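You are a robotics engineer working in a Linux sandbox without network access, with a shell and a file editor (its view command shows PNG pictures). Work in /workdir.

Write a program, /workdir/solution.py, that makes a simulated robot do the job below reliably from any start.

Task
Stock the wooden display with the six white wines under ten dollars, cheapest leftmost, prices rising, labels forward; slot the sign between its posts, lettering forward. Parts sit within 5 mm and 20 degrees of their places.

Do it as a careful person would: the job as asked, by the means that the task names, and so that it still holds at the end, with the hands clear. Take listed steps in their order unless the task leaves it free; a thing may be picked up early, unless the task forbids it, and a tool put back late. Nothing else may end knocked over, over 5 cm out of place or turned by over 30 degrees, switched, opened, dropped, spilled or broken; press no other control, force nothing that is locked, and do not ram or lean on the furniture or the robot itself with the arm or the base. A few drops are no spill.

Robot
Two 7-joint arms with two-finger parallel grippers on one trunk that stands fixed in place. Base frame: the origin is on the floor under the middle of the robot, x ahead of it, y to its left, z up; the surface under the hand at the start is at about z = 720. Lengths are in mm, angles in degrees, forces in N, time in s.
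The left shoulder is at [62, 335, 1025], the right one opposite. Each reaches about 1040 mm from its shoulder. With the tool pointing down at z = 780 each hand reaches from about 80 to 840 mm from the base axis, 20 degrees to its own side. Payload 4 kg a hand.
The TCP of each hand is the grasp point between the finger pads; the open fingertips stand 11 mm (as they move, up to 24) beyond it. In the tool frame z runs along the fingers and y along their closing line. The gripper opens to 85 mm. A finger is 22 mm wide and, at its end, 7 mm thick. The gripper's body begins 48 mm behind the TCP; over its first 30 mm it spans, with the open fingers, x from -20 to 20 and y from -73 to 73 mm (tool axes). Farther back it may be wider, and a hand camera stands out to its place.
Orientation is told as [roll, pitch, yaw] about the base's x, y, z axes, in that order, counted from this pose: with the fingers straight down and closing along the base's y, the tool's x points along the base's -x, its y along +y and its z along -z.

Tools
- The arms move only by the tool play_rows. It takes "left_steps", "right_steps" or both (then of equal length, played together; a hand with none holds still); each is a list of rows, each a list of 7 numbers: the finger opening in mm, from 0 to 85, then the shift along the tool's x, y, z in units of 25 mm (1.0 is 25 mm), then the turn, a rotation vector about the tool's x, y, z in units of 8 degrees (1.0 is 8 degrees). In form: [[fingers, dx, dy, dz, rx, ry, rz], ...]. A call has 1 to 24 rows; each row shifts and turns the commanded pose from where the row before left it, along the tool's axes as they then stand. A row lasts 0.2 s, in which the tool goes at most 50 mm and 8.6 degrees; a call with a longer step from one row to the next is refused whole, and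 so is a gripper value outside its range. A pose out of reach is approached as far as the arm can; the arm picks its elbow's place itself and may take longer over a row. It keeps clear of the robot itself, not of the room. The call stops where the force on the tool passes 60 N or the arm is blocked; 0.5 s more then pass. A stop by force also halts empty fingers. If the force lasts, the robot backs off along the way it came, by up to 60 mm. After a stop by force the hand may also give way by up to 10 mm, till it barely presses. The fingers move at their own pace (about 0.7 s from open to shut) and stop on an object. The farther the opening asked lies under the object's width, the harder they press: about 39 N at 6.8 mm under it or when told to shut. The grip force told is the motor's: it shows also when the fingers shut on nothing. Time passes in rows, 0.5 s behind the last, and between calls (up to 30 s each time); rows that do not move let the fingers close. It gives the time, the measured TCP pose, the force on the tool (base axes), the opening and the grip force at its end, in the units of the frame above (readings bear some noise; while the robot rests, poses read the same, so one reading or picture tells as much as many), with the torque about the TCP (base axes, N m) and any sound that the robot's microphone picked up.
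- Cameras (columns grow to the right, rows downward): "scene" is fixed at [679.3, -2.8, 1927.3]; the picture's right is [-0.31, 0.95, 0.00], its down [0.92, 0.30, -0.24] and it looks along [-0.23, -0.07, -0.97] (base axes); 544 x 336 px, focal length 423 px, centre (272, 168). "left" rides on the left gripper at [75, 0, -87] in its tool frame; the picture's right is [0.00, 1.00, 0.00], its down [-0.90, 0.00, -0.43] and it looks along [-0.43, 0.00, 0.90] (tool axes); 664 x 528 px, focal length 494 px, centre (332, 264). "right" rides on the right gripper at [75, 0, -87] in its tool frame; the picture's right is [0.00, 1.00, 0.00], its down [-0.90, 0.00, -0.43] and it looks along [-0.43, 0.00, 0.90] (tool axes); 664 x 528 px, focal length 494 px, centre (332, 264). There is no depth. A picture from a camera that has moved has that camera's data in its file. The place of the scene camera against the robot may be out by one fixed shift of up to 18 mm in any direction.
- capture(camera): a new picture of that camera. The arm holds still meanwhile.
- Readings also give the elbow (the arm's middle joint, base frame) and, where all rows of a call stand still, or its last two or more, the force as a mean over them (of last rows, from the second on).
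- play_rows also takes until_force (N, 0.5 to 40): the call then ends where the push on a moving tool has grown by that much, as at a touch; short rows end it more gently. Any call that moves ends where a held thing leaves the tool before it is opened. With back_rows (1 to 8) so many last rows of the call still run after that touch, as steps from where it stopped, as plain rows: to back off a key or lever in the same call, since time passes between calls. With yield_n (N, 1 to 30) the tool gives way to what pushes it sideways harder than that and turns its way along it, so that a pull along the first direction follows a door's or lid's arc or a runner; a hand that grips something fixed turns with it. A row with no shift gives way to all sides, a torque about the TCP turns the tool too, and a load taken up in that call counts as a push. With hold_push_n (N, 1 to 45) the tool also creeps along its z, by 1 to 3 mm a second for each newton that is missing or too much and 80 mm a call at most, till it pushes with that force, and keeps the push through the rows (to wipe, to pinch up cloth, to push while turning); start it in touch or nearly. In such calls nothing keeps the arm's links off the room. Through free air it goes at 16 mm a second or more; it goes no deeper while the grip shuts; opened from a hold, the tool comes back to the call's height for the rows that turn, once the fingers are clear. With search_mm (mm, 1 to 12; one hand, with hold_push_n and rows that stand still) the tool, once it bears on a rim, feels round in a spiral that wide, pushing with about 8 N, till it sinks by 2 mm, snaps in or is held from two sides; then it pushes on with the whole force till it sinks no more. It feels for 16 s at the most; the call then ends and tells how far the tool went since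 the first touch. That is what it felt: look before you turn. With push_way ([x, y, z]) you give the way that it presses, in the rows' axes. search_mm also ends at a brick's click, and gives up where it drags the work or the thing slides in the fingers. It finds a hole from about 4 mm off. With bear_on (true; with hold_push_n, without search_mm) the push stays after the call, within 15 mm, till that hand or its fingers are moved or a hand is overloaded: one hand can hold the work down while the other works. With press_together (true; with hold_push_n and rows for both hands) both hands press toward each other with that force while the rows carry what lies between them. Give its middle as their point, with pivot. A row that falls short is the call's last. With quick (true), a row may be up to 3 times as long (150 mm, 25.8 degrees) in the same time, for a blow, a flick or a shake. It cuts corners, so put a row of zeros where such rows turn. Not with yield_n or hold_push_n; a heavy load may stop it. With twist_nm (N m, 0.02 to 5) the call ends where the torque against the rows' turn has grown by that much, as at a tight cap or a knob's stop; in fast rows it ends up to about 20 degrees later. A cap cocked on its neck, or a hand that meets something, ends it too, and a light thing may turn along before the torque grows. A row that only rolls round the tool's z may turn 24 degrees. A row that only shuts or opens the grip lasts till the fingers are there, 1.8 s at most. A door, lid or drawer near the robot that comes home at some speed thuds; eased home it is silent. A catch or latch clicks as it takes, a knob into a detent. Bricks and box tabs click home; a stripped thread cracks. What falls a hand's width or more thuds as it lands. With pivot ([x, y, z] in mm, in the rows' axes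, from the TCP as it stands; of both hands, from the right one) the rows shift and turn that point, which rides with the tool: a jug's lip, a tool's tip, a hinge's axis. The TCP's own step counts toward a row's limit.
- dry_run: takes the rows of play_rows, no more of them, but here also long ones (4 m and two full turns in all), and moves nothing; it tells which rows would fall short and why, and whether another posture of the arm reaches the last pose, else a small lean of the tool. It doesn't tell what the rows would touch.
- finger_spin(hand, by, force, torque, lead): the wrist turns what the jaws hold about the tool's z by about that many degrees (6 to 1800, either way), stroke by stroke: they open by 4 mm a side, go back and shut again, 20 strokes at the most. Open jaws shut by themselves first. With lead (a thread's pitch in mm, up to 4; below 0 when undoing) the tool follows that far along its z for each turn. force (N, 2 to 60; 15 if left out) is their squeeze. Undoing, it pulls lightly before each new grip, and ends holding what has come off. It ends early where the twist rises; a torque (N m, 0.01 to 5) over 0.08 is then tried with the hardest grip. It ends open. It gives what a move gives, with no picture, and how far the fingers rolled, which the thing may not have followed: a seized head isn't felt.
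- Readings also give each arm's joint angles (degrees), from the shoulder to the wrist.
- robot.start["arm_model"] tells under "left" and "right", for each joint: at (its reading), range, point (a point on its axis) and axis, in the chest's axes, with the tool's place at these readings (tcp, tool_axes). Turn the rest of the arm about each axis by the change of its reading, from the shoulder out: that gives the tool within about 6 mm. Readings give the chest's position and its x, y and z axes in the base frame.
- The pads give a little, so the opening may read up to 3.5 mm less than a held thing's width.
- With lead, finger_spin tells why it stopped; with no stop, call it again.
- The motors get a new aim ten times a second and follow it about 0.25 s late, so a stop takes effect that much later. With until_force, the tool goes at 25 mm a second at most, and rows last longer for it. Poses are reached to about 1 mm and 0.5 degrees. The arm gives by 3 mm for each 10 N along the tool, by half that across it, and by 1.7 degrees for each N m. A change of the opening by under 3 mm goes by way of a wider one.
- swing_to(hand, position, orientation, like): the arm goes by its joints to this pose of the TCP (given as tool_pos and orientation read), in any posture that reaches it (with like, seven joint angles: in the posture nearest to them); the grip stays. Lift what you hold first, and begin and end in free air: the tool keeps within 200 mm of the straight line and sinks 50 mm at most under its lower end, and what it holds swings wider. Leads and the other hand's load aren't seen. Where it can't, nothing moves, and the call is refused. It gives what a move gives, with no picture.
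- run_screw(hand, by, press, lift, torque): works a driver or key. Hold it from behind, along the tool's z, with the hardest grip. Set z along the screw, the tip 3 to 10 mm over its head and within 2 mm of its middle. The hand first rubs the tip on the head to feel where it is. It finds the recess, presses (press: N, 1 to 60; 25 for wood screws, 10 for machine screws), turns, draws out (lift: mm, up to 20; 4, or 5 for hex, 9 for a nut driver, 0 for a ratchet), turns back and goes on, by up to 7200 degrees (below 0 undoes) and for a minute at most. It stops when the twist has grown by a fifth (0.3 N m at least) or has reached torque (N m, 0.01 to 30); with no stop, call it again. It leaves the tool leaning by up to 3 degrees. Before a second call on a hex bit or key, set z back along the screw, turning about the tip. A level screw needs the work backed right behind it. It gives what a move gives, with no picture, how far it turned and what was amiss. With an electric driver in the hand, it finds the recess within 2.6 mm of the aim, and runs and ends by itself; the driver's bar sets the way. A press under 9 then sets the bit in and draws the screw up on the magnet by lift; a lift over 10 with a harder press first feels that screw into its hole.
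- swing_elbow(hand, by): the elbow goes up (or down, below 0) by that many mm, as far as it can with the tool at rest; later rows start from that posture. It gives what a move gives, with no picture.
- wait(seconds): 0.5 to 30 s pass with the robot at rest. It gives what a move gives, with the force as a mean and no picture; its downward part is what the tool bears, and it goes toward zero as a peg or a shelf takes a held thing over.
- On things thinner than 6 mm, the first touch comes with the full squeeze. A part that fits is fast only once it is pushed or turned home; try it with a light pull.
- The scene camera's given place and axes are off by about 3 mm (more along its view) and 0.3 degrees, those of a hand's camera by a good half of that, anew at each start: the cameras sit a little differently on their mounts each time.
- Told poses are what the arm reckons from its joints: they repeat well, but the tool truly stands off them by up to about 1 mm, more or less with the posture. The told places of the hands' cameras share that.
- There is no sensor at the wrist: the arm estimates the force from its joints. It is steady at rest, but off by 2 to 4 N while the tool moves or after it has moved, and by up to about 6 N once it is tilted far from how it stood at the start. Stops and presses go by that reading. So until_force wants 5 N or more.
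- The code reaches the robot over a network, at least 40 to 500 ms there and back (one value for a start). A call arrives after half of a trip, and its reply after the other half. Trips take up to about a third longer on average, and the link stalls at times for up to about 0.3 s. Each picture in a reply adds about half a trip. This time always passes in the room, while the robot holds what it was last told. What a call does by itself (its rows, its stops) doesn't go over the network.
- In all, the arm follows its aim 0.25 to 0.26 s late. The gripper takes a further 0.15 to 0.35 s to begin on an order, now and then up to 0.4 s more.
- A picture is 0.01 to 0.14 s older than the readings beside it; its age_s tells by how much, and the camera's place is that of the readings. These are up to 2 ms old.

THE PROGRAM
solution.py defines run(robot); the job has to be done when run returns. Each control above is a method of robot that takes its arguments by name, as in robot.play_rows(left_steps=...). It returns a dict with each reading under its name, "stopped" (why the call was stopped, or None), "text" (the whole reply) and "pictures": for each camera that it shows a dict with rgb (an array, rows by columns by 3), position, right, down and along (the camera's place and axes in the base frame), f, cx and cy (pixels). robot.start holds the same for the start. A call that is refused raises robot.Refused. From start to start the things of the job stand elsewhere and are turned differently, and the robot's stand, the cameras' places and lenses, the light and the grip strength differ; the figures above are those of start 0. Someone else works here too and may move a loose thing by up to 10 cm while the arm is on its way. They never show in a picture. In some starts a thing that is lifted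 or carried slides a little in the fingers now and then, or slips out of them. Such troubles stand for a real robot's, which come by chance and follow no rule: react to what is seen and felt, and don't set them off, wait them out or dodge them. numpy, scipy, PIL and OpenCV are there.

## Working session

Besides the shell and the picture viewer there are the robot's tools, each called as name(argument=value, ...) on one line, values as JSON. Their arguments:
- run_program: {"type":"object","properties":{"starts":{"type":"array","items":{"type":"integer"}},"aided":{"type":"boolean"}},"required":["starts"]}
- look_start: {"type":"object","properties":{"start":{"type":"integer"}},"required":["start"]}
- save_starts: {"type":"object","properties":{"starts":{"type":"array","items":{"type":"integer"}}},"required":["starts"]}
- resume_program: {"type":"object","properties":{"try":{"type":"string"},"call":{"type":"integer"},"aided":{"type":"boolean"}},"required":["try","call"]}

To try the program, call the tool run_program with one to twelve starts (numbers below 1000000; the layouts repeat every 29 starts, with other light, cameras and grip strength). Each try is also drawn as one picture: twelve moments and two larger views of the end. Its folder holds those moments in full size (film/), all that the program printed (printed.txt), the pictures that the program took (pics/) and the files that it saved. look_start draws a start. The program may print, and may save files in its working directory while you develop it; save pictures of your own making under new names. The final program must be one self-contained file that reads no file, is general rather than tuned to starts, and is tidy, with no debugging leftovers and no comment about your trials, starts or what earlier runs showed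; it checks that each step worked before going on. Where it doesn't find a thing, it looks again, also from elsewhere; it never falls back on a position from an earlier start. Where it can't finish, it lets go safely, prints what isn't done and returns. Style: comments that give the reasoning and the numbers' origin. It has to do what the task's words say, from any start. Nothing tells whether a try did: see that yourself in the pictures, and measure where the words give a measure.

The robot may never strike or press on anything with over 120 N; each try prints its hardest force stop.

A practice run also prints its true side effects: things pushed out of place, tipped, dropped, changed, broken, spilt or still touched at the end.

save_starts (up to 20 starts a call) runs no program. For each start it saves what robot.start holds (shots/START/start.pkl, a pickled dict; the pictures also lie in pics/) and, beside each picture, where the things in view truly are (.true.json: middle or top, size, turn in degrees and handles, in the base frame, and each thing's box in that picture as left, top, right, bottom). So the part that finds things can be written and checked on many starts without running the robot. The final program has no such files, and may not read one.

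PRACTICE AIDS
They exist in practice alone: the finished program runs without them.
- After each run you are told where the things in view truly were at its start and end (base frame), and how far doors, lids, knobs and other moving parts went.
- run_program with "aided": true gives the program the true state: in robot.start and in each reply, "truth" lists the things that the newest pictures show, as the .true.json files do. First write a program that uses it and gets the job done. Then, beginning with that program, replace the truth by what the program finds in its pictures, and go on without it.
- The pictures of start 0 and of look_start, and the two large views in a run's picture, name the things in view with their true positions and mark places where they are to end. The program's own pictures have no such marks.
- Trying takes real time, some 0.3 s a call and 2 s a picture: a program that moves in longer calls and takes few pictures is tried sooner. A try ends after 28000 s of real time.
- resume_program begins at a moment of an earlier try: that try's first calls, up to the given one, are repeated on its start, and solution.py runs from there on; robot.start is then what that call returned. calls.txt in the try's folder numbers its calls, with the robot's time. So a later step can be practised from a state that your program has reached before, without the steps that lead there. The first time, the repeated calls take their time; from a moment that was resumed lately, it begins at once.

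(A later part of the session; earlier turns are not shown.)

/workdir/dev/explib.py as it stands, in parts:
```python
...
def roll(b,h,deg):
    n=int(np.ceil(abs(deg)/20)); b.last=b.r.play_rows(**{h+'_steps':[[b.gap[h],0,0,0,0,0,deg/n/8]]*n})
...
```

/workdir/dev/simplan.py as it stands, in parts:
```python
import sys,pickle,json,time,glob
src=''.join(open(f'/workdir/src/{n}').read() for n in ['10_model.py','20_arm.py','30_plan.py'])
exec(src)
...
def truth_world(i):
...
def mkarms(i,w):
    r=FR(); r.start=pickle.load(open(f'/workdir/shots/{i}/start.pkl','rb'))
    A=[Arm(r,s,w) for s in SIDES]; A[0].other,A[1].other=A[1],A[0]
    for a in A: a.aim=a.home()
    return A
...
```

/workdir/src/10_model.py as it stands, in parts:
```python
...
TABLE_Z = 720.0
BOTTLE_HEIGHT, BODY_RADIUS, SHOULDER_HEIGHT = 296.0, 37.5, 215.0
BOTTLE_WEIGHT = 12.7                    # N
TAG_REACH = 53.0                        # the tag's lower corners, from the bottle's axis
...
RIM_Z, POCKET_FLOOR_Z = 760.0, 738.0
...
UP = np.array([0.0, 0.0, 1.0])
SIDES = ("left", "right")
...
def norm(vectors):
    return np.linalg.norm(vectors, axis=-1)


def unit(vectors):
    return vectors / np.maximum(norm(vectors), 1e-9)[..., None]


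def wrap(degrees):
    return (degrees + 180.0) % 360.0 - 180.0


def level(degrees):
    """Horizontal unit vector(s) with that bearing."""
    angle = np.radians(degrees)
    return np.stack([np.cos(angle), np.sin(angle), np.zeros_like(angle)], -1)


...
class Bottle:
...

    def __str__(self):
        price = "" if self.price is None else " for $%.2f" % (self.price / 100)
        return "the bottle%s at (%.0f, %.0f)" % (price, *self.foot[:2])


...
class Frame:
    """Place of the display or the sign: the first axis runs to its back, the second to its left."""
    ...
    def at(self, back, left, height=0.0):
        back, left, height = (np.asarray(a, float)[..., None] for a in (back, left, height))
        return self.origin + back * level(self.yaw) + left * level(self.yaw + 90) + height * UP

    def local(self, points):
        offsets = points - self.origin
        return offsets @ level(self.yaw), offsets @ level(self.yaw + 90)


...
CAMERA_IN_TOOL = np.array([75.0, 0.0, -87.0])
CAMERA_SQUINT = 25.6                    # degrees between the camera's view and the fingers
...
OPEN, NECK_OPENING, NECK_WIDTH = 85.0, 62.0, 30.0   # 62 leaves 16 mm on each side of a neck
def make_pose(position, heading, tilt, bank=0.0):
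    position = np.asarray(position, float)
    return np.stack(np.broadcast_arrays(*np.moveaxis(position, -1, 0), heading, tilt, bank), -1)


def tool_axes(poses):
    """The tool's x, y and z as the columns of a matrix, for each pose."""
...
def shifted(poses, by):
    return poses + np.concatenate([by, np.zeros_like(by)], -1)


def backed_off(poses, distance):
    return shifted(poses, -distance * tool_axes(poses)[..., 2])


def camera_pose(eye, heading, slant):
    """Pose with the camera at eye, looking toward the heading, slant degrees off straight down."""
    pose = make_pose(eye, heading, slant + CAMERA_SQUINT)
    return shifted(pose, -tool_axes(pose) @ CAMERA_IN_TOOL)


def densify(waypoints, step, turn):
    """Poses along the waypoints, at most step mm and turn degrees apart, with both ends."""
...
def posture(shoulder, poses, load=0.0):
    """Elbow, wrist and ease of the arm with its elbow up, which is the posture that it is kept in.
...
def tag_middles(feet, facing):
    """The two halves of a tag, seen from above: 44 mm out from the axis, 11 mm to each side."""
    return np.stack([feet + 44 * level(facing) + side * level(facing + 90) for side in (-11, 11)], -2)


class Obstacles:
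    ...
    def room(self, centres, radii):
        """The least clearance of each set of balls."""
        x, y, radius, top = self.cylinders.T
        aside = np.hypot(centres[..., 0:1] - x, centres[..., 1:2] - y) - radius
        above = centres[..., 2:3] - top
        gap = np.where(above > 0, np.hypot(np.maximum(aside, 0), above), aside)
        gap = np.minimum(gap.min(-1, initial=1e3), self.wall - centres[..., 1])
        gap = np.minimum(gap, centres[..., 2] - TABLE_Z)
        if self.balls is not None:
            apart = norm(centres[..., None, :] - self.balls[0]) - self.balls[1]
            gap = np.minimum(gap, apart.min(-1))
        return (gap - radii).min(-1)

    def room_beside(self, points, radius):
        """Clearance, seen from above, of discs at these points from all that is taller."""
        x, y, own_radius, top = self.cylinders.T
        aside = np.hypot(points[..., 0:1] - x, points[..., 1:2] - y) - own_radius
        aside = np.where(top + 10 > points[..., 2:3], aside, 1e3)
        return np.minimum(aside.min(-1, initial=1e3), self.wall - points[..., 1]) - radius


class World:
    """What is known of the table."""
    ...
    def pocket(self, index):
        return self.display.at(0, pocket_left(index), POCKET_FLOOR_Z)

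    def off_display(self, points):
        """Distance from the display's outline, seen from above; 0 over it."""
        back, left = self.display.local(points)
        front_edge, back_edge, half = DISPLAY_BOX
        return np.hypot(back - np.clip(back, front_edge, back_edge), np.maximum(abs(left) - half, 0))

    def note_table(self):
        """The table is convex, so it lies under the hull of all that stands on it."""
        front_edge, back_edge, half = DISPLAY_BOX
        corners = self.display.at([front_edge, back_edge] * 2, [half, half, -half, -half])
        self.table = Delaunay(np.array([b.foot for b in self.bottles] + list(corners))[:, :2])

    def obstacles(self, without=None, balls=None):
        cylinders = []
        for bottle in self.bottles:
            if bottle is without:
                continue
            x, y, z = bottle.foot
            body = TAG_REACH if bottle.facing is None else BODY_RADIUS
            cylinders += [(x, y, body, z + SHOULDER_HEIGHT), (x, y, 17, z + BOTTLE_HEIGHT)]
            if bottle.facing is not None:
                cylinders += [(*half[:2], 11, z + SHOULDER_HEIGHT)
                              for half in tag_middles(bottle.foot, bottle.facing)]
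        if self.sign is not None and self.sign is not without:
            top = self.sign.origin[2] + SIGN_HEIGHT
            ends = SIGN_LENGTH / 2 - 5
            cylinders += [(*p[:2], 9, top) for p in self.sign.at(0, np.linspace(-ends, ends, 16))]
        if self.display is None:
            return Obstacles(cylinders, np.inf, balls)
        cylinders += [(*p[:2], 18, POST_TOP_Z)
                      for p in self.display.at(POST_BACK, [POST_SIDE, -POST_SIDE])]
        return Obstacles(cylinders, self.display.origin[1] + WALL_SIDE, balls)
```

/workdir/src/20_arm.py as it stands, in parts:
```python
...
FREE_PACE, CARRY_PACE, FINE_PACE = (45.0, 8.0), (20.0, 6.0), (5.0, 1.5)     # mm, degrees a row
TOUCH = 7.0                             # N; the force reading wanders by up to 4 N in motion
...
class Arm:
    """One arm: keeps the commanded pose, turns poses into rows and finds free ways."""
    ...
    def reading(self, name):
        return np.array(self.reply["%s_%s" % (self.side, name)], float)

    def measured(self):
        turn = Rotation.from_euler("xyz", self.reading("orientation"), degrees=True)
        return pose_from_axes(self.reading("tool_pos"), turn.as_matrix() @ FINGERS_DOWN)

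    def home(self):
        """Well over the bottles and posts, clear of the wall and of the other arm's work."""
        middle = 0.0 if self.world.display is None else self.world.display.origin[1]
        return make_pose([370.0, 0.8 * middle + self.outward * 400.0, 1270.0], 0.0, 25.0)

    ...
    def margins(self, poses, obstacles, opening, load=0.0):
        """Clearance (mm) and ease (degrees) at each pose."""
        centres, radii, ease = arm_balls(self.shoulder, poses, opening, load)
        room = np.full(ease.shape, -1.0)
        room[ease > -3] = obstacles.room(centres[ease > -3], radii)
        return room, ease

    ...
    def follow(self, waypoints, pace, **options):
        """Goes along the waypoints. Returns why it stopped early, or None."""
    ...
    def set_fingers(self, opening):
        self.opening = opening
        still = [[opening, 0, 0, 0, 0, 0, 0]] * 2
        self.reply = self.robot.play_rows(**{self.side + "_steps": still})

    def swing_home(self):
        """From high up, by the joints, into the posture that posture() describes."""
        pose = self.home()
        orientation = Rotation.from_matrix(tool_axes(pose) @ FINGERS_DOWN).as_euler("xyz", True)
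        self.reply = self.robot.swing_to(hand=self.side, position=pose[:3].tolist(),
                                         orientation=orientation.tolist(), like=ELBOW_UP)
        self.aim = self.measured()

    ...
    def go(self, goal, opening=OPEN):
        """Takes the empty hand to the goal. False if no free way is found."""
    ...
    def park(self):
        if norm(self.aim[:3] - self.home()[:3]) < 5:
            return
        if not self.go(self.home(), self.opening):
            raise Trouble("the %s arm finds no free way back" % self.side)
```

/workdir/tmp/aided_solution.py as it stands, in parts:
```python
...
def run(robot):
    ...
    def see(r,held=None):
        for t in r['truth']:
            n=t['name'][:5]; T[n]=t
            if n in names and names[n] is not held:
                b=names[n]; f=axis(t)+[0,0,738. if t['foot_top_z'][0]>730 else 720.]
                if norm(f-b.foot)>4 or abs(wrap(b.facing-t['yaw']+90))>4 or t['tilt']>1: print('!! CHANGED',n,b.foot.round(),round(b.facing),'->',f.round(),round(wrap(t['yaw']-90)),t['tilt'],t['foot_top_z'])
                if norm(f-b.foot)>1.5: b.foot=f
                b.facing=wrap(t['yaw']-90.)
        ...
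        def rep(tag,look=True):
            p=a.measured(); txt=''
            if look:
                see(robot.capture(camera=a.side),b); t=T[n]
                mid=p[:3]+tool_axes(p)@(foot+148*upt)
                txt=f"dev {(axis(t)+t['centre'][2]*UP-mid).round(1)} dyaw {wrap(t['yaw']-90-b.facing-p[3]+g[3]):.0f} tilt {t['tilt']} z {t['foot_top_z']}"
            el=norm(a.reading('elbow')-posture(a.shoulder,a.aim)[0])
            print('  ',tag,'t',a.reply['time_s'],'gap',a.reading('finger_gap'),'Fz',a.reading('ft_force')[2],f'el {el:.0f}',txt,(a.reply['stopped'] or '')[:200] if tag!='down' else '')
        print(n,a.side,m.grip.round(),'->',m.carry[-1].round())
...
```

```bash
cd /workdir; cat > src/30_plan.py <<'EOF'


# ---------------------------------------------------------------------------------------------
# Planning a bottle's move
# ---------------------------------------------------------------------------------------------

GRIP_HEIGHT = BOTTLE_HEIGHT - 33.0      # the pads lie just under the lip, the palm 15 mm over it
APPROACH = 75.0                         # along the fingers; their tips then clear the cap by 18 mm
GRIP_TILTS = (0.0, 15.0, 30.0, 45.0, 60.0)
HEADING_STEP = 5.0
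HEADINGS = np.arange(-180.0, 180.0, HEADING_STEP)
CARRY_Z = RIM_Z + 12.0                  # a carried foot just clears the display
LEAST_ROOM = 5.0


@dataclass
class Move:
    """One grip of a bottle: the tool's poses from lifting it to holding it over its goal."""
    arm: Arm
    grip: np.ndarray
    carry: np.ndarray
    goal: np.ndarray
    facing: float
    cost: float


class Ways:
    """Cheapest ways from one cell to all the others, over a grid of tolls."""

    def __init__(self, toll, start):
        self.shape = toll.shape
        index = np.pad(np.arange(toll.size).reshape(toll.shape), 2, constant_values=-1)
        tolls, links = np.append(toll, np.inf), []
        for step in ((0, 1), (1, 0), (1, 1), (1, -1), (1, 2), (2, 1), (1, -2), (2, -1)):
            here, there = index.ravel(), np.roll(index, step, (0, 1)).ravel()
            price = (tolls[here] + tolls[there]) / 2 * np.hypot(*step)
            links.append(np.array([price, here, there])[:, np.isfinite(price)])
        price, here, there = np.hstack(links)
        graph = sparse.csr_matrix((price, (here.astype(int), there.astype(int))), (toll.size,) * 2)
        costs, self.before = dijkstra(graph, False, np.ravel_multi_index(start, self.shape), True)
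        self.costs = costs.reshape(self.shape)

    def cells_to(self, goal):
        cells = [np.ravel_multi_index(goal, self.shape)]
        while self.before[cells[-1]] >= 0:
            cells.append(self.before[cells[-1]])
        return np.unravel_index(cells[::-1], self.shape)


def rounded(way, passes):
    """The way with its corners rounded and its ends kept."""
    way = np.array(way, float)
    for _ in range(passes):
        way[1:-1] = (way[:-2] + way[1:-1] + way[2:]) / 3
    return way


class FloorMap:
    """Cheapest ways for a bottle that is carried low, among the other things, from one place."""

    CELL = 7.5                          # divides the pockets' pitch: a lane's middle is on the grid

    def __init__(self, world, obstacles, start):
        self.display, self.start = world.display, start
        self.backs, self.lefts = self.CELL * np.arange(-48, 56), self.CELL * np.arange(-84, 85)
        self.points = self.display.at(self.backs[:, None], self.lefts[None, :], CARRY_Z)
        room = obstacles.room_beside(self.points, BODY_RADIUS)
        # Narrow places cost more, which centres the way in them. Over the display a bottle that
        # slipped would land on an edge, so that costs more too.
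        toll = 1 + (25 / np.maximum(room, 1)) ** 2 + 1.5 * (world.off_display(self.points) < 35)
        toll[room < 2] = np.inf
        toll[self.cell(start)] = min(toll[self.cell(start)], 1e3)
        self.ways = Ways(toll * self.CELL, self.cell(start))

    def cell(self, point):
        back, left = self.display.local(point)
        return np.argmin(abs(self.backs - back)), np.argmin(abs(self.lefts - left))

    def cost(self, point):
        return self.ways.costs[self.cell(point)]

    def way(self, goal):
        """Feet about 10 mm apart from the start to the goal."""
        feet = np.vstack([self.start, self.points[self.ways.cells_to(self.cell(goal))][1:-1], goal])
        feet[:, 2] = CARRY_Z
        return rounded(densify(make_pose(feet, 0, 0), 10.0, 1.0)[:, :3], 3)


class Mover:
    """Plans moves of one bottle among the others as they now stand."""

    def __init__(self, world, arms, bottle):
        self.world, self.arms, self.bottle = world, arms, bottle
        self.things = world.obstacles(without=bottle)
        self.obstacles = {arm: arm.obstacles(bottle, arm.other.home()) for arm in arms}
        self.maps, self.ratings = {}, {}

    def floor_map(self, foot):
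        if tuple(foot) not in self.maps:
            self.maps[tuple(foot)] = FloorMap(self.world, self.things, foot)
        return self.maps[tuple(foot)]

    @staticmethod
    def penalty(room, ease):
        """Infinite where it can't be done; nothing from 25 mm of room and 12 degrees of ease on."""
        penalty = 12 * np.maximum(25 - room, 0) + 8 * np.maximum(12 - ease, 0)
        return np.where((room >= LEAST_ROOM) & (ease >= 0), penalty, np.inf)

    def rating(self, arm, foot, tilt):
        """For each heading, the penalty of coming to, gripping and lifting a bottle at that foot."""
        key = (arm, tuple(foot), tilt)
        if key not in self.ratings:
            grips = make_pose(foot + GRIP_HEIGHT * UP, HEADINGS, tilt)
            poses = np.array([grips, backed_off(grips, APPROACH / 2), backed_off(grips, APPROACH),
                              shifted(grips, (CARRY_Z - foot[2]) * UP)])
            room, ease = arm.margins(poses, self.obstacles[arm], NECK_OPENING, BOTTLE_WEIGHT)
            self.ratings[key] = self.penalty(room.min(0), ease.min(0))
        return self.ratings[key]

    def grips(self, start, goal, turn):
        """(penalty, arm, tilt, heading) of the grips that work at both ends, the best first."""
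        found = []
        for arm, tilt in itertools.product(self.arms, GRIP_TILTS):
            at_goal = np.roll(self.rating(arm, goal, tilt), -round(turn / HEADING_STEP))
            both = self.rating(arm, start, tilt) + at_goal
            both += 0.3 * (abs(HEADINGS) + abs(wrap(HEADINGS + turn))) + 0.5 * tilt
            found += [(both[k], arm, tilt, HEADINGS[k])
                      for k in np.argsort(both)[:12:3] if np.isfinite(both[k])]
        return sorted(found, key=lambda grip: grip[0])

    def plan(self, start, facing, goal, new_facing):
        """The best Move that does it in one grip, or None.

        The floor map gives the bottle's way. Where along it the hand turns is a second search,
        over the steps of that way and the turn made so far, up to a full turn either way.
        """
        least_turn = wrap(new_facing - facing)
        grips = self.grips(start, goal, least_turn)
        if not grips or not np.isfinite(self.floor_map(start).cost(goal)):
            return None
        feet = self.floor_map(start).way(goal)
        count = len(HEADINGS)
        turns = np.arange(-count, count + 1)
        tags = tag_middles(feet[:, None] + 125 * UP, facing + turns * HEADING_STEP)
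        tag_penalty = self.penalty(self.things.room_beside(tags, 11).min(-1) + 3, 90)
        hand_penalty, best = {}, None
        for grip_penalty, arm, tilt, heading in grips:
            if best is not None and grip_penalty >= best.cost:
                break
            if (arm, tilt) not in hand_penalty:
                poses = make_pose(feet[:, None] + GRIP_HEIGHT * UP, HEADINGS, tilt)
                hand_penalty[arm, tilt] = self.penalty(
                    *arm.margins(poses, self.obstacles[arm], NECK_WIDTH, BOTTLE_WEIGHT))
            columns = (np.searchsorted(HEADINGS, heading) + turns) % count
            penalty = np.maximum(hand_penalty[arm, tilt][:, columns], tag_penalty)
            ways = Ways(1 + penalty / 20, (0, count))
            ends = np.flatnonzero(turns % count == round(least_turn / HEADING_STEP) % count)
            end = ends[np.argmin(ways.costs[-1, ends])]
            if not np.isfinite(ways.costs[-1, end]):
                continue
            steps, columns = ways.cells_to((len(feet) - 1, end))
            cost = grip_penalty + penalty[steps, columns].max() + 0.2 * HEADING_STEP * abs(turns[end])
            if best is None or cost < best.cost:
                headings = heading + turns[columns] * HEADING_STEP
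                headings += np.linspace(0, wrap(heading + least_turn - headings[-1]), len(steps))
                carry = rounded(make_pose(feet[steps] + GRIP_HEIGHT * UP, headings, tilt), 2)
                grip = make_pose(start + GRIP_HEIGHT * UP, heading, tilt)
                best = Move(arm, grip, carry, goal, wrap(new_facing), float(cost))
        if best is not None:
            best.cost += self.floor_map(start).cost(goal)
        return best

    def plan_from_here(self, goal, new_facing):
        return self.plan(self.bottle.foot, self.bottle.facing, goal, new_facing)

    def rest_spots(self):
        """Free places on the table where the bottle could be stood, with its own place first."""
        spots = self.floor_map(self.bottle.foot).points[3::6, 2::6].reshape(-1, 3).copy()
        spots[:, 2] = TABLE_Z
        free = ((self.things.room_beside(spots, TAG_REACH) > 15)
                & (self.world.off_display(spots) > BODY_RADIUS + 18)
                & (self.world.table.find_simplex(spots[:, :2]) >= 0))
        return ([] if self.bottle.in_pocket else [self.bottle.foot]) + list(spots[free])

    def plan_by_rest_spot(self, goal, new_facing):
        """The first of two grips: to a spot and a turn from which one more grip does the rest."""
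        here, there = self.floor_map(self.bottle.foot), self.floor_map(goal)
        options = []
        for spot in self.rest_spots():
            turned = []
            for facing in new_facing + np.arange(-180, 180, 30):
                first = self.grips(self.bottle.foot, spot, wrap(facing - self.bottle.facing))
                second = self.grips(spot, goal, wrap(new_facing - facing)) if first else []
                if second:
                    cost = first[0][0] + second[0][0] + here.cost(spot) + there.cost(spot)
                    turned.append((cost, spot, facing))
            options += sorted(turned, key=lambda option: option[0])[:3]
        for _, spot, facing in sorted(options, key=lambda option: option[0]):
            move = self.plan_from_here(spot, facing)
            if move is not None and self.plan(spot, facing, goal, new_facing) is not None:
                return move
        return None
EOF
python - <<'EOF'
p='/workdir/src/10_model.py'; s=open(p).read()
s=s.replace('''        """The least clearance of each set of balls."""
        x, y, radius, top = self.cylinders.T
''','''        """The least clearance of each set of balls."""
        x, y, radius, top = self.cylinders[self.cylinders[:, 3] > LOWEST_HAND_Z].T
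''')
s=s.replace("LOWEST_HAND_Z","(centres[..., 2] - radii).min(initial=1e4) - 25")
open(p,'w').write(s)
EOF
(python dev/simplan.py 0 1 2 3 4 5 6 7 8 9 > tmp/sp1.txt &  python dev/simplan.py 10 11 12 13 14 15 16 17 18 19 > tmp/sp2.txt; wait); cat tmp/sp1.txt tmp/sp2.txt | sed 's/ c[0-9]*//g'
```

```text
0 12s D5r t0 40>-96 | D4l t30 -140>-26 | D0l t0 -45>12 | D3l t15 120>-50 | D2r t15 -25>56 | S1l t45 -60>-16 | D1l t0 40>-110
1 7s D3r t0 20>-46 | D5r t0 -10>-10 | D1r t30 80>-33 | D0l t0 -80>107 | D2r t15 65>54 | S4l t0 60>-20 | D4r t15 105>-75
2 13s D5r t0 -5>-8 | D1l t15 -35>76 | D3l t15 -60>14 | D0l t0 -25>113 | D2r t15 90>-57 | D4l t30 -130>0
3 8s D2r t30 0>-19 | D4l t30 20>-74 | D0l t0 -95>14 | D5r t30 70>23 | D3l t0 -35>-38 | D1r t30 90>0
4 10s D5r t0 75>-15 | D3l t30 0>0 | D0l t0 -60>14 | D4r t0 -45>108 | D2r t15 105>-40 | S1r t45 -25>56 | D1r t15 -75>75
5 8s D3r t0 60>-42 | D5r t0 65>-16 | D0l t0 -90>15 | D2r t15 -115>86 | D4r t15 -20>122 | S1r t45 -25>45 | D1r t30 -30>60
6 11s D5r t0 -60>-8 | D1r t15 60>-26 | D3r t15 20>-58 | D0l t0 -80>102 | S2r t15 -20>26 | D2r t15 0>120 | S4l t30 10>-1 | D4r t0 50>110
7 10s D5r t0 -90>80 | D4l t45 30>-71 | D3r t0 120>-59 | D0l t0 -15>-78 | D2r t0 -60>71 | D1r t15 -170>74
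8 10s D0l t0 55>8 | D2r t15 70>-18 | D5r t0 80>-96 | D3l t0 -60>43 | D4l t15 120>-74 | D1r t15 -140>80
9 9s D4l t15 40>16 | D0l t0 5>-85 | D5r t0 -5>-96 | D2r t15 -120>24 | D3l t0 -30>-38 | S1r t30 95>-11 | D1r t30 60>0
10 10s D4l t45 -55>22 | D3l t0 60>-80 | D0l t15 20>-74 | D5r t0 40>81 | D1r t30 -125>78 | S2r t0 -25>18 | D2r t45 -90>0
11 7s D0l t0 90>-78 | D3l t0 -150>2 | D5r t0 65>-13 | D2r t45 -20>-16 | D4l t15 40>-74 | D1r t30 -5>59
12 7s D5r t0 60>-110 | D2r t30 -75>90 | D1l t30 -40>-27 | D3l t15 35>-59 | D0l t0 15>97 | D4l t30 -10>-59
13 7s D3r t0 0>15 | D1r t30 0>16 | D5r t0 0>-115 | D0l t0 5>94 | D2r t0 -30>58 | D4l t30 -70>-64
14 12s D5r t15 0>78 | D3l t0 -120>30 | D0l t0 0>-82 | D2r t30 -80>58 | D1l t15 -60>76 | S4l t0 -45>-11 | D4l t0 20>110
15 10s D3r t0 -25>96 | D0l t0 30>8 | D5r t0 -30>84 | D4l t30 -50>-62 | D1r t15 -55>70 | D2r t30 -80>118
16 9s D0l t0 -105>15 | D3r t0 60>-15 | D2r t30 -65>60 | D5r t0 -35>-11 | D1r t15 -35>77 | S4l t45 -5>55 | D4r t15 105>-75
17 9s D3r t0 60>-56 | D1r t30 70>-12 | D5r t0 65>-13 | D0l t0 20>110 | D2r t15 -5>71 | S4l t45 -10>-91 | D4r t15 15>-75
18 7s D0l t0 20>9 | D3l t0 0>0 | D1r t30 45>29 | D5r t0 -40>-10 | D4l t15 10>-73 | D2r t15 -35>57
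19 7s D3l t0 -60>33 | D5r t0 0>-16 | D1r t45 50>70 | D2r t45 10>-1 | D4l t15 -5>-73 | D0l t0 -25>117
```

```bash
cd /workdir; cat > src/35_views.py <<'EOF'


# ---------------------------------------------------------------------------------------------
# Where to look from
# ---------------------------------------------------------------------------------------------

# Views of the whole table for either arm: the camera's x, its distance outward from the display's
# middle, its height, its heading (outward) and its slant. Each cap is in two or more of them, and
# the headings differ so that the cameras' mounting errors can be told from the things' places.
SURVEY = [(470, 130, 1390, -20, 5), (360, 130, 1390, -45, 0), (520, 150, 1370, -75, 8),
          (630, 130, 1340, -15, 25), (640, 380, 1340, 0, 25), (530, 420, 1370, 35, 5),
          (380, 400, 1380, 0, -5)]
TAG_MIDDLE = (43.5, 158.0)              # the price: out from the bottle's axis, and over its foot
TAG_LEAN = 8.5                          # degrees that a tag leans back against the shoulder


def tag_frame(foot, facing):
    """Middle of the price on a tag, with the tag's right, its up and its normal."""
    lean = np.radians(TAG_LEAN)
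    out, right = level(facing), level(facing + 90)
    normal = out * np.cos(lean) + UP * np.sin(lean)
    return foot + TAG_MIDDLE[0] * out + TAG_MIDDLE[1] * UP, right, np.cross(normal, right), normal


def in_sight(obstacles, eyes, points):
    """Whether nothing stands between each eye and its point."""
    eyes, points = np.broadcast_arrays(eyes, points)
    steps = np.arange(8.0, 330.0, 12.0)[:, None]
    steps = np.minimum(steps, norm(eyes - points)[..., None, None])
    along = points[..., None, :] + steps * unit(eyes - points)[..., None, :]
    return obstacles.room(along, 0.0) > 0


def tag_views(world, arms, bottle, foot, facing):
    """(sharpness, arm, pose) of free poses that see the tag of a bottle so stood, the best first.

    Poses are drawn at random, each with the tag at some spot of the picture's upper part, which
    the fingers leave free. The sharpness is the size of a pixel on the tag, in pixels a mm.
    """
    middle, right, up, normal = tag_frame(foot, facing)
    low, high = [-180, -10, 0.0, -0.5, 170], [180, 80, 0.9, 0.5, 450]
    heading, tilt, rise, aside, distance = np.random.default_rng(0).uniform(low, high, (30000, 5)).T
    poses = make_pose(middle, heading, tilt)
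    squint = np.radians(CAMERA_SQUINT) * (1 - rise * 0.9)
    sight = unit(np.stack([-np.tan(squint), aside, np.ones_like(aside)], -1))
    sight = np.einsum("nij,nj->ni", tool_axes(poses), sight)
    eyes = middle - distance[:, None] * sight
    poses[:, :3] = eyes - tool_axes(poses) @ CAMERA_IN_TOOL
    sharpness = 490 * -(sight @ normal) / np.maximum(distance, 220)
    things = world.obstacles(without=bottle)
    found = []
    for arm in arms:
        good = np.flatnonzero((sharpness > 0.7) & (posture(arm.shoulder, poses)[2] > 3))
        good = good[np.argsort(-sharpness[good])][:1500]
        obstacles = arm.obstacles(bottle, arm.other.home())
        obstacles.cylinders = np.vstack([obstacles.cylinders, Bottle(foot).cylinders()])
        good = good[arm.margins(poses[good], obstacles, OPEN)[0] > 30]
        for end in (-17, 17):
            good = good[in_sight(things, eyes[good], middle + end * right - 8 * up)]
        found += [(sharpness[k], arm, poses[k]) for k in good]
    return sorted(found, key=lambda view: -view[0])
EOF
python - <<'EOF'
p='/workdir/src/10_model.py'; s=open(p).read()
s=s.replace('''    def __str__(self):
        price''','''    def cylinders(self):
        """Body, neck and tag as (x, y, radius, top); a tag not yet found may hang on any side."""
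        x, y, z = self.foot
        neck = [(x, y, 17, z + BOTTLE_HEIGHT)]
        if self.facing is None:
            return neck + [(x, y, TAG_REACH, z + SHOULDER_HEIGHT)]
        tag = [(*half[:2], 11, z + SHOULDER_HEIGHT) for half in tag_middles(self.foot, self.facing)]
        return neck + [(x, y, BODY_RADIUS, z + SHOULDER_HEIGHT)] + tag

    def __str__(self):
        price''')
a=s.index("        cylinders = []\n        for bottle in self.bottles:"); b=s.index("        if self.sign is not None and self.sign is not without")
s=s[:a]+"        cylinders = [part for bottle in self.bottles if bottle is not without\n                     for part in bottle.cylinders()]\n"+s[b:]
open(p,'w').write(s)
EOF
sed -i "s/'30_plan.py'\]/'30_plan.py','35_views.py']/" dev/simplan.py
cat > tmp/views.py <<'EOF'
import sys
sys.argv=['x']
exec(open('dev/simplan.py').read().split("if __name__")[0])
for i in range(20):
    w=truth_world(i); A=mkarms(i,w); out=[]; t0=time.time()
    for a in A:
        for k,(x,l,z,h,s) in enumerate(SURVEY):
            p=camera_pose([x,w.display.origin[1]+l*a.outward,z],h*a.outward,s)
            r,e=a.margins(p[None],a.obstacles(),85)
            if r[0]<25 or e[0]<3: out.append(f'!{a.side[0]}{k}:{r[0]:.0f}/{e[0]:.0f}')
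    for n,b in w.names.items():
        V=tag_views(w,A,b,b.foot,b.facing)
        out.append(f"{n[:3]} {V[0][0]:.1f}" if V else f"{n[:3]} NONE{b.foot[:2].round()}{b.facing:.0f}")
    print(i,'%.0fs'%(time.time()-t0),' '.join(out))
EOF
python tmp/views.py
```

```text
0 3s pin 1.3 rie 1.8 che 2.1 cha 1.4 sau 1.4 vio 1.4 mus 1.7 mer 1.9 gam 2.2 sem 1.4
1 2s pin 1.4 rie 1.7 che 1.3 cha 2.0 sau 1.3 vio 1.9 mus 1.8 mer 1.9 gam 2.0 sem 1.4
2 2s pin 0.9 rie 1.8 che 1.5 cha 1.5 sau 1.5 vio 1.4 mus 1.7 mer 1.6 gam 2.0 sem 1.4
3 2s pin 1.4 rie 1.6 che 1.4 cha 2.1 sau 1.8 vio 2.2 mer 1.7 mus 1.7 sem 1.4 gam 2.0
4 2s pin NONE[356. 487.]106 rie 1.2 che 1.5 cha 1.8 sau 1.6 vio 2.1 mus 1.8 mer 1.9 gam 2.2 sem 1.4
5 2s pin NONE[380. 409.]75 rie 0.8 che 1.3 cha 1.9 sau 1.6 vio 1.9 gam 2.2 mer 2.0 mus 2.1 sem 1.4
6 2s pin 1.2 rie 2.1 che NONE[ 740. -238.]14 cha 2.1 sau 1.5 vio 1.6 mer 1.8 mus 1.9 gam 2.2 sem 1.3
7 2s pin 1.6 rie 1.8 che 1.7 cha 1.4 sau 1.7 vio 1.2 mer 1.6 sem 1.4 mus 1.7 gam 2.0
8 2s pin 1.5 rie 1.9 che 2.2 cha 1.6 sau 1.5 vio 1.6 mus 1.5 mer 1.8 gam 2.0 sem 1.4
9 2s pin 1.6 rie 1.2 che 1.5 cha 1.9 sau 2.0 vio 1.8 mer 1.8 mus 1.6 gam 2.0 sem 1.3
10 3s pin 1.3 rie 1.4 che 1.6 cha 1.8 sau 1.4 vio 1.8 mus 1.7 mer 2.0 gam 2.0 sem 1.4
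11 3s pin 1.4 rie 1.6 che 1.9 cha 1.4 sau 1.2 vio 1.4 mus 1.7 mer 2.0 gam 2.0 sem 1.4
12 2s pin NONE[356. 453.]98 rie 2.1 che 0.8 cha 2.1 sau 1.6 vio 1.4 mer 1.9 mus 1.8 sem 1.4 gam 2.2
13 2s pin NONE[360. 446.]91 rie 1.7 che 1.7 cha 2.1 sau 2.2 vio 2.0 mus 1.7 mer 1.6 gam 2.0 sem 1.4
14 2s pin 1.3 rie 1.4 che 2.1 cha 1.6 sau 1.6 vio 2.0 mus 1.7 mer 1.9 sem 1.4 gam 1.7
15 2s pin 2.2 rie 1.4 che 1.4 cha 1.7 sau 2.1 vio 1.7 mus 1.8 mer 1.9 sem 1.4 gam 2.1
16 2s pin 1.4 rie 1.8 che 1.3 cha 1.8 sau 1.4 vio 2.1 mus 1.8 mer 1.9 gam 2.2 sem 1.4
17 2s pin NONE[351. 448.]90 rie 2.1 che 2.2 cha 2.1 sau NONE[784. 423.]-9 vio 1.7 mus 1.8 mer 1.9 gam 2.1 sem 1.4
18 3s pin 1.9 rie 1.4 che 2.0 cha 2.0 sau 1.4 vio 1.7 mus 1.6 mer 1.8 gam 2.0 sem 1.4
19 3s pin 1.0 rie 2.0 che 1.6 cha 1.8 sau 1.9 vio 1.6 mus 1.7 mer 2.0 gam 2.0 sem 1.4
```

```bash
cd /workdir; cat > dev/aided_job.py <<'EOF'

ORDER=['pinot','riesl','cheni','chard','sauvi','viogn']
def run(robot):
    import pickle
    shots=[]; LOG=open('log.txt','w')
    try: job(robot,shots,lambda *a:print(*a,file=LOG,flush=True))
    finally: pickle.dump(shots,open('shots.pkl','wb'))
def job(robot,shots,log):
    w=World(); names={}; T={}
    A=[Arm(robot,s,w) for s in SIDES]; A[0].other,A[1].other=A[1],A[0]
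    def axis(t): return np.array([*t['centre'][:2],0.])-6*level(t['yaw']-90.)
    def see(r,held=None):
        for t in r['truth']:
            n=t['name'][:5]; T[n]=t
            if n=='chalk' and w.sign is not None and norm(w.sign.origin[:2]-t['centre'][:2])>3: print('!! SIGN',t['centre'],t['yaw']); w.sign.origin[:2]=t['centre'][:2]
            if n in names and names[n] is not held:
                b=names[n]; f=axis(t)+[0,0,738. if t['foot_top_z'][0]>730 else 720.]
                if norm(f-b.foot)>5 or abs(wrap(b.facing-t['yaw']+90))>6 or t['tilt']>1:
                    for p in (print,log): p('!! CHANGED',n,b.foot.round(),round(b.facing),'->',f.round(),round(wrap(t['yaw']-90)),t['tilt'],t['foot_top_z'],'shot',len(shots))
                if norm(f-b.foot)>1.5: b.foot=f
                b.facing=wrap(t['yaw']-90.)
    def shot(cam,tag,held=None):
        r=robot.capture(camera=cam); shots.append((cam,tag,r['truth'],{a.side:(a.measured(),a.opening) for a in A})); see(r,held)
    see(robot.start)
    for a in A: a.follow([shifted(a.aim,(1230-a.aim[2])*UP)],FREE_PACE)
    s=np.array(T['chalk']['centre'][:2])
    for a in A: a.swing_home()
    w.sign=Frame(np.array([*s,726.]),0.); w.display=Frame(np.array([s[0]+210,s[1],0.]),0.)
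    shot('scene','start')
    for a in A:
        for k,(x,l,z,h,sl) in enumerate(SURVEY):
            if a.go(camera_pose([x,(s[1] if k else 40)+l*a.outward,z],h*a.outward,sl)): shot(a.side,'survey')
        a.park(); shot(a.side,'home')
    for n,t in T.items():
        if n!='chalk': names[n]=Bottle(axis(t)+720*UP,wrap(t['yaw']-90.)); w.bottles.append(names[n])
    w.note_table()
    views=[]
    for n,b in names.items():
        V=tag_views(w,A,b,b.foot,b.facing)
        if V: views.append((V[0][1].side,V[0][2][3],n,V))
    for _,_,n,V in sorted(views,key=lambda v:v[:2]):
        for _,a,p in V[:40:8]:
            a.other.park()
            if a.go(p): shot(a.side,'tag '+n); break
        else: print('no way to tag',n)
    todo={names[n]:k for k,n in enumerate(ORDER)}; rims=[]
    for it in range(14):
        if not todo: break
        M={b:Mover(w,A,b) for b in todo}
        P=[(M[b].plan_from_here(w.pocket(k),180.),b) for b,k in todo.items()]
        P=[p for p in P if p[0]]
        if P: m,b=min(P,key=lambda p:p[0].cost-600*(w.display.local(p[1].foot)[0]>60))
        else:
            for b,k in todo.items():
                m=M[b].plan_by_rest_spot(w.pocket(k),180.)
                if m: break
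        a=m.arm; n=ORDER[todo[b]]
        def rep(tag,look=True):
            p=a.measured(); txt=''
            if look:
                shot(a.side,tag+' '+n,b); t=T[n]
                mid=p[:3]+tool_axes(p)@(foot+148*upt); dev=axis(t)+t['centre'][2]*UP-mid; dy=wrap(t['yaw']-90-b.facing-p[3]+g[3])
                txt=f"dev {dev.round(1)} dyaw {dy:.0f} tilt {t['tilt']} z {t['foot_top_z']}"
                if norm(dev)>3 or abs(dy)>4 or t['tilt']>1: print('!! SLID',n,tag,txt,a.reading('finger_gap'),'shot',len(shots))
            el=norm(a.reading('elbow')-posture(a.shoulder,a.aim)[0])
            log('  ',tag,'t',a.reply['time_s'],'gap',a.reading('finger_gap'),'Fz',a.reading('ft_force')[2],f'el {el:.0f}',txt,(a.reply['stopped'] or '')[:200] if tag!='down' else '')
        log(n,a.side,m.grip.round(),'->',m.carry[-1].round())
        a.other.park()
        f0=b.foot
        if not a.go(backed_off(m.grip,APPROACH),NECK_OPENING): print('NOWAY'); a.park(); continue
        shot(a.side,'pre '+n); shot('scene','pre '+n)
        if norm(b.foot-f0)>2: a.park(); shot('scene','lost'); continue
        st=a.follow([m.grip],CARRY_PACE)
        a.set_fingers(0); g=a.measured(); foot=tool_axes(g).T@(b.foot-g[:3]); upt=tool_axes(g).T@UP
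        rep('grip')
        if a.reading('finger_gap')>20:
            st=a.follow(m.carry[:1],(10,3)); rep('lift',bool(st))
            if not st: st=a.follow(m.carry,CARRY_PACE); rep('carried')
        if st or a.reading('finger_gap')<20:
            print('!! LOST',n,st,a.reading('finger_gap')); log(a.reply['text']); log(robot.wait(seconds=1)['text']); shot(a.side,'lost'); a.set_fingers(85); a.follow([backed_off(a.aim,APPROACH)],CARRY_PACE); shot(a.side,'lost'); a.park(); shot('scene','lost')
            if T[n]['tilt']>2: return
            continue
        def err():
            p=a.measured(); e=p[:3]+tool_axes(p)@foot-m.goal; return e*[1,1,0]
        top=a.aim.copy(); tries=0
        for off in [(0,0)]+[tuple(3.5*level(k)[:2]) for k in (180.,60.,300.,120.,240.,0.)]:
            o=np.array([*off,0.]); a.follow([shifted(top,o-6*UP)],(10,3)); e0=err()-o
            a.follow([shifted(a.aim,-e0)],FINE_PACE); e1=err()-o
            a.follow([shifted(a.aim,(m.goal[2]-CARRY_Z-6)*UP)],FINE_PACE,until_force=TOUCH)
            z=a.measured()[2]-GRIP_HEIGHT
            log('   try',o[:2].round(1),e0[:2].round(1),e1[:2].round(1),(err()-o)[:2].round(1),z.round(1))
            if z<m.goal[2]+8: break
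            tries+=1; a.follow([shifted(a.aim,5*UP)],FINE_PACE)
        rims.append(tries); rep('down',False)
        a.set_fingers(NECK_OPENING); a.follow([backed_off(a.aim,APPROACH)],CARRY_PACE)
        b.foot=m.goal; b.facing=m.facing; shot(a.side,'post '+n)
        if b.in_pocket: todo.pop(b)
    for a in A: a.park()
    for a in A:
        for k in (0,2):
            x,l,z,h,sl=SURVEY[k]
            if a.go(camera_pose([x,s[1]+l*a.outward,z],h*a.outward,sl)): shot(a.side,'end')
        a.park()
    print('left',len(todo),rims)
EOF
cat > build_aided.sh <<'EOF'
cat src/10_model.py src/20_arm.py src/30_plan.py src/35_views.py dev/aided_job.py > solution.py
EOF
sh build_aided.sh; python -c "import solution"
```

```text
(no output)
```

run_program(starts=[5,6,7,10,11,16], aided=true)

```text
start 5: the program crashed; ended at 129 s after 62 calls; force stops 0; side effects: none; picture: runs/011_start5/film.png
truly, at the start (base frame, mm): pinot gris bottle middle [382.0, 415.0, 868.0], turned 165.0 degrees; riesling bottle middle [795.0, -506.0, 868.0], turned 110.0 degrees; chenin blanc bottle middle [624.0, -471.0, 868.0], turned 69.0 degrees; chardonnay bottle middle [491.0, -64.0, 868.0], turned 12.0 degrees; sauvignon blanc bottle middle [521.0, 153.0, 868.0], turned 128.0 degrees; viognier bottle middle [496.0, -471.0, 868.0], turned -9.0 degrees; chalkboard sign middle [415.0, -85.0, 773.0], turned -90.0 degrees; gamay bottle middle [390.0, -591.0, 868.0], turned -130.0 degrees; merlot bottle middle [389.0, 293.0, 868.0], turned -76.0 degrees; muscadet bottle middle [389.0, -333.0, 868.0], turned -114.0 degrees; semillon bottle middle [580.0, 402.0, 868.0], turned -60.0 degrees
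truly, at the end (base frame, mm): pinot gris bottle middle [382.0, 415.0, 868.0], turned 165.0 degrees; riesling bottle middle [795.0, -506.0, 868.0], turned 110.0 degrees; chenin blanc bottle middle [624.0, -471.0, 868.0], turned 69.0 degrees; chardonnay bottle middle [491.0, -64.0, 868.0], turned 12.0 degrees; sauvignon blanc bottle middle [521.0, 153.0, 868.0], turned 128.0 degrees; viognier bottle middle [496.0, -471.0, 868.0], turned -9.0 degrees; chalkboard sign middle [415.0, -85.0, 773.0], turned -90.0 degrees; merlot bottle middle [389.0, 293.0, 868.0], turned -76.0 degrees; semillon bottle middle [580.0, 402.0, 868.0], turned -60.0 degrees
no way to tag gamay
no way to tag musca
Traceback (most recent call last):
  File "solution.py", line 701, in run
    try: job(robot,shots,lambda *a:print(*a,file=LOG,flush=True))
         ~~~^^^^^^^^^^^^^^^^^^^^^^^^^^^^^^^^^^^^^^^^^^^^^^^^^^^^^
  File "solution.py", line 739, in job
    if a.go(p): shot(a.side,'tag '+n); break
       ~~~~^^^
  File "solution.py", line 424, in go
    self.must_follow([self.aim] + way, FREE_PACE)
    ~~~~~~~~~~~~~~~~^^^^^^^^^^^^^^^^^^^^^^^^^^^^^
  File "solution.py", line 375, in must_follow
    raise Trouble("the %s arm was stopped: %s" % (self.side, stopped))
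<run_path>.Trouble: the right arm was stopped: the hand fell short of its aim

start 6: the program crashed; ended at 76 s after 46 calls; force stops 0; side effects: none; picture: runs/011_start6/film.png
truly, at the start (base frame, mm): pinot gris bottle middle [412.0, 408.0, 868.0], turned 88.0 degrees; riesling bottle middle [481.0, -221.0, 868.0], turned -4.0 degrees; chenin blanc bottle middle [746.0, -237.0, 868.0], turned 104.0 degrees; chardonnay bottle middle [438.0, 156.0, 868.0], turned -12.0 degrees; sauvignon blanc bottle middle [736.0, 276.0, 868.0], turned -139.0 degrees; viognier bottle middle [639.0, -443.0, 868.0], turned -142.0 degrees; chalkboard sign middle [365.0, -85.0, 773.0], turned -90.0 degrees; merlot bottle middle [339.0, 293.0, 868.0], turned -76.0 degrees; muscadet bottle middle [339.0, -333.0, 868.0], turned -114.0 degrees
truly, at the end (base frame, mm): pinot gris bottle middle [412.0, 408.0, 868.0], turned 88.0 degrees; riesling bottle middle [481.0, -221.0, 868.0], turned -4.0 degrees; chenin blanc bottle middle [746.0, -237.0, 868.0], turned 104.0 degrees; chardonnay bottle middle [438.0, 156.0, 868.0], turned -12.0 degrees; sauvignon blanc bottle middle [736.0, 276.0, 868.0], turned -139.0 degrees; viognier bottle middle [639.0, -443.0, 868.0], turned -142.0 degrees; chalkboard sign middle [365.0, -85.0, 773.0], turned -90.0 degrees; muscadet bottle middle [339.0, -333.0, 868.0], turned -114.0 degrees; gamay bottle middle [340.0, -591.0, 868.0], turned -130.0 degrees
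Traceback (most recent call last):
  File "solution.py", line 701, in run
    try: job(robot,shots,lambda *a:print(*a,file=LOG,flush=True))
         ~~~^^^^^^^^^^^^^^^^^^^^^^^^^^^^^^^^^^^^^^^^^^^^^^^^^^^^^
  File "solution.py", line 739, in job
    if a.go(p): shot(a.side,'tag '+n); break
       ~~~~^^^
  File "solution.py", line 424, in go
    self.must_follow([self.aim] + way, FREE_PACE)
    ~~~~~~~~~~~~~~~~^^^^^^^^^^^^^^^^^^^^^^^^^^^^^
  File "solution.py", line 375, in must_follow
    raise Trouble("the %s arm was stopped: %s" % (self.side, stopped))
<run_path>.Trouble: the left arm was stopped: the hand fell short of its aim

start 7: the program crashed; ended at 68 s after 45 calls; force stops 0; side effects: none; picture: runs/011_start7/film.png
truly, at the start (base frame, mm): pinot gris bottle middle [311.0, 469.0, 868.0], turned -27.0 degrees; riesling bottle middle [443.0, -556.0, 868.0], turned 26.0 degrees; chenin blanc bottle middle [442.0, -428.0, 868.0], turned 139.0 degrees; chardonnay bottle middle [423.0, 44.0, 868.0], turned 89.0 degrees; sauvignon blanc bottle middle [750.0, 282.0, 868.0], turned 11.0 degrees; viognier bottle middle [651.0, -437.0, 868.0], turned 100.0 degrees; chalkboard sign middle [315.0, -35.0, 773.0], turned -90.0 degrees; merlot bottle middle [289.0, 343.0, 868.0], turned -76.0 degrees; semillon bottle middle [480.0, 452.0, 868.0], turned -60.0 degrees; muscadet bottle middle [289.0, -283.0, 868.0], turned -114.0 degrees
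truly, at the end (base frame, mm): pinot gris bottle middle [311.0, 469.0, 868.0], turned -27.0 degrees; riesling bottle middle [443.0, -556.0, 868.0], turned 26.0 degrees; chenin blanc bottle middle [442.0, -428.0, 868.0], turned 139.0 degrees; chardonnay bottle middle [423.0, 44.0, 868.0], turned 89.0 degrees; sauvignon blanc bottle middle [750.0, 282.0, 868.0], turned 11.0 degrees; viognier bottle middle [651.0, -437.0, 868.0], turned 100.0 degrees; chalkboard sign middle [315.0, -35.0, 773.0], turned -90.0 degrees; muscadet bottle middle [289.0, -283.0, 868.0], turned -114.0 degrees; gamay bottle middle [290.0, -541.0, 868.0], turned -130.0 degrees
Traceback (most recent call last):
  File "solution.py", line 701, in run
    try: job(robot,shots,lambda *a:print(*a,file=LOG,flush=True))
         ~~~^^^^^^^^^^^^^^^^^^^^^^^^^^^^^^^^^^^^^^^^^^^^^^^^^^^^^
  File "solution.py", line 739, in job
    if a.go(p): shot(a.side,'tag '+n); break
       ~~~~^^^
  File "solution.py", line 424, in go
    self.must_follow([self.aim] + way, FREE_PACE)
    ~~~~~~~~~~~~~~~~^^^^^^^^^^^^^^^^^^^^^^^^^^^^^
  File "solution.py", line 375, in must_follow
    raise Trouble("the %s arm was stopped: %s" % (self.side, stopped))
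<run_path>.Trouble: the left arm was stopped: the hand fell short of its aim

start 10: the program crashed; ended at 102 s after 56 calls; force stops 0; side effects: none; picture: runs/011_start10/film.png
truly, at the start (base frame, mm): pinot gris bottle middle [344.0, 582.0, 868.0], turned 4.0 degrees; riesling bottle middle [516.0, -272.0, 868.0], turned 67.0 degrees; chenin blanc bottle middle [657.0, -425.0, 868.0], turned 137.0 degrees; chardonnay bottle middle [467.0, 335.0, 868.0], turned 50.0 degrees; sauvignon blanc bottle middle [759.0, 376.0, 868.0], turned -167.0 degrees; viognier bottle middle [341.0, -310.0, 868.0], turned -131.0 degrees; chalkboard sign middle [365.0, 65.0, 773.0], turned -90.0 degrees; muscadet bottle middle [339.0, -183.0, 868.0], turned -114.0 degrees; merlot bottle middle [339.0, 443.0, 868.0], turned -76.0 degrees
truly, at the end (base frame, mm): pinot gris bottle middle [344.0, 582.0, 868.0], turned 4.0 degrees; riesling bottle middle [516.0, -272.0, 868.0], turned 67.0 degrees; chenin blanc bottle middle [657.0, -425.0, 868.0], turned 137.0 degrees; chardonnay bottle middle [467.0, 335.0, 868.0], turned 50.0 degrees; sauvignon blanc bottle middle [759.0, 376.0, 868.0], turned -167.0 degrees; viognier bottle middle [341.0, -310.0, 868.0], turned -131.0 degrees; chalkboard sign middle [365.0, 65.0, 773.0], turned -90.0 degrees; muscadet bottle middle [339.0, -183.0, 868.0], turned -114.0 degrees; gamay bottle middle [340.0, -441.0, 868.0], turned -130.0 degrees
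Traceback (most recent call last):
  File "solution.py", line 701, in run
    try: job(robot,shots,lambda *a:print(*a,file=LOG,flush=True))
         ~~~^^^^^^^^^^^^^^^^^^^^^^^^^^^^^^^^^^^^^^^^^^^^^^^^^^^^^
  File "solution.py", line 739, in job
    if a.go(p): shot(a.side,'tag '+n); break
       ~~~~^^^
  File "solution.py", line 424, in go
    self.must_follow([self.aim] + way, FREE_PACE)
    ~~~~~~~~~~~~~~~~^^^^^^^^^^^^^^^^^^^^^^^^^^^^^
  File "solution.py", line 375, in must_follow
    raise Trouble("the %s arm was stopped: %s" % (self.side, stopped))
<run_path>.Trouble: the left arm was stopped: the hand fell short of its aim

start 11: the program crashed; ended at 94 s after 51 calls; force stops 0; side effects: none; picture: runs/011_start11/film.png
truly, at the start (base frame, mm): pinot gris bottle middle [419.0, 297.0, 868.0], turned 78.0 degrees; riesling bottle middle [485.0, -340.0, 868.0], turned -154.0 degrees; chenin blanc bottle middle [793.0, -336.0, 868.0], turned -94.0 degrees; chardonnay bottle middle [452.0, 125.0, 868.0], turned 118.0 degrees; sauvignon blanc bottle middle [683.0, 386.0, 868.0], turned 24.0 degrees; viognier bottle middle [343.0, -311.0, 868.0], turned -12.0 degrees; chalkboard sign middle [365.0, 65.0, 773.0], turned -90.0 degrees; muscadet bottle middle [339.0, -183.0, 868.0], turned -114.0 degrees; merlot bottle middle [339.0, 443.0, 868.0], turned -76.0 degrees
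truly, at the end (base frame, mm): pinot gris bottle middle [419.0, 297.0, 868.0], turned 78.0 degrees; riesling bottle middle [485.0, -340.0, 868.0], turned -154.0 degrees; chenin blanc bottle middle [793.0, -336.0, 868.0], turned -94.0 degrees; chardonnay bottle middle [452.0, 125.0, 868.0], turned 118.0 degrees; sauvignon blanc bottle middle [683.0, 386.0, 868.0], turned 24.0 degrees; viognier bottle middle [343.0, -311.0, 868.0], turned -12.0 degrees; chalkboard sign middle [365.0, 65.0, 773.0], turned -90.0 degrees; muscadet bottle middle [339.0, -183.0, 868.0], turned -114.0 degrees; gamay bottle middle [340.0, -441.0, 868.0], turned -130.0 degrees
Traceback (most recent call last):
  File "solution.py", line 701, in run
    try: job(robot,shots,lambda *a:print(*a,file=LOG,flush=True))
         ~~~^^^^^^^^^^^^^^^^^^^^^^^^^^^^^^^^^^^^^^^^^^^^^^^^^^^^^
  File "solution.py", line 739, in job
    if a.go(p): shot(a.side,'tag '+n); break
       ~~~~^^^
  File "solution.py", line 424, in go
    self.must_follow([self.aim] + way, FREE_PACE)
    ~~~~~~~~~~~~~~~~^^^^^^^^^^^^^^^^^^^^^^^^^^^^^
  File "solution.py", line 375, in must_follow
    raise Trouble("the %s arm was stopped: %s" % (self.side, stopped))
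<run_path>.Trouble: the left arm was stopped: the hand fell short of its aim

start 16: the program crashed; ended at 86 s after 52 calls; force stops 0; side effects: none; picture: runs/011_start16/film.png
truly, at the start (base frame, mm): pinot gris bottle middle [563.0, 324.0, 868.0], turned 150.0 degrees; riesling bottle middle [515.0, -358.0, 868.0], turned 158.0 degrees; chenin blanc bottle middle [666.0, -441.0, 868.0], turned 145.0 degrees; chardonnay bottle middle [447.0, 17.0, 868.0], turned -15.0 degrees; sauvignon blanc bottle middle [839.0, 239.0, 868.0], turned 30.0 degrees; viognier bottle middle [376.0, -414.0, 868.0], turned -114.0 degrees; chalkboard sign middle [365.0, -35.0, 773.0], turned -90.0 degrees; muscadet bottle middle [339.0, -283.0, 868.0], turned -114.0 degrees; merlot bottle middle [339.0, 344.0, 868.0], turned -76.0 degrees
truly, at the end (base frame, mm): pinot gris bottle middle [563.0, 324.0, 868.0], turned 150.0 degrees; riesling bottle middle [515.0, -358.0, 868.0], turned 158.0 degrees; chenin blanc bottle middle [666.0, -441.0, 868.0], turned 145.0 degrees; chardonnay bottle middle [447.0, 17.0, 868.0], turned -15.0 degrees; sauvignon blanc bottle middle [839.0, 239.0, 868.0], turned 30.0 degrees; viognier bottle middle [376.0, -414.0, 868.0], turned -114.0 degrees; chalkboard sign middle [365.0, -35.0, 773.0], turned -90.0 degrees; muscadet bottle middle [339.0, -283.0, 868.0], turned -114.0 degrees; gamay bottle middle [340.0, -541.0, 868.0], turned -130.0 degrees
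Traceback (most recent call last):
  File "solution.py", line 701, in run
    try: job(robot,shots,lambda *a:print(*a,file=LOG,flush=True))
         ~~~^^^^^^^^^^^^^^^^^^^^^^^^^^^^^^^^^^^^^^^^^^^^^^^^^^^^^
  File "solution.py", line 739, in job
    if a.go(p): shot(a.side,'tag '+n); break
       ~~~~^^^
  File "solution.py", line 424, in go
    self.must_follow([self.aim] + way, FREE_PACE)
    ~~~~~~~~~~~~~~~~^^^^^^^^^^^^^^^^^^^^^^^^^^^^^
  File "solution.py", line 375, in must_follow
    raise Trouble("the %s arm was stopped: %s" % (self.side, stopped))
<run_path>.Trouble: the left arm was stopped: the hand fell short of its aim
```

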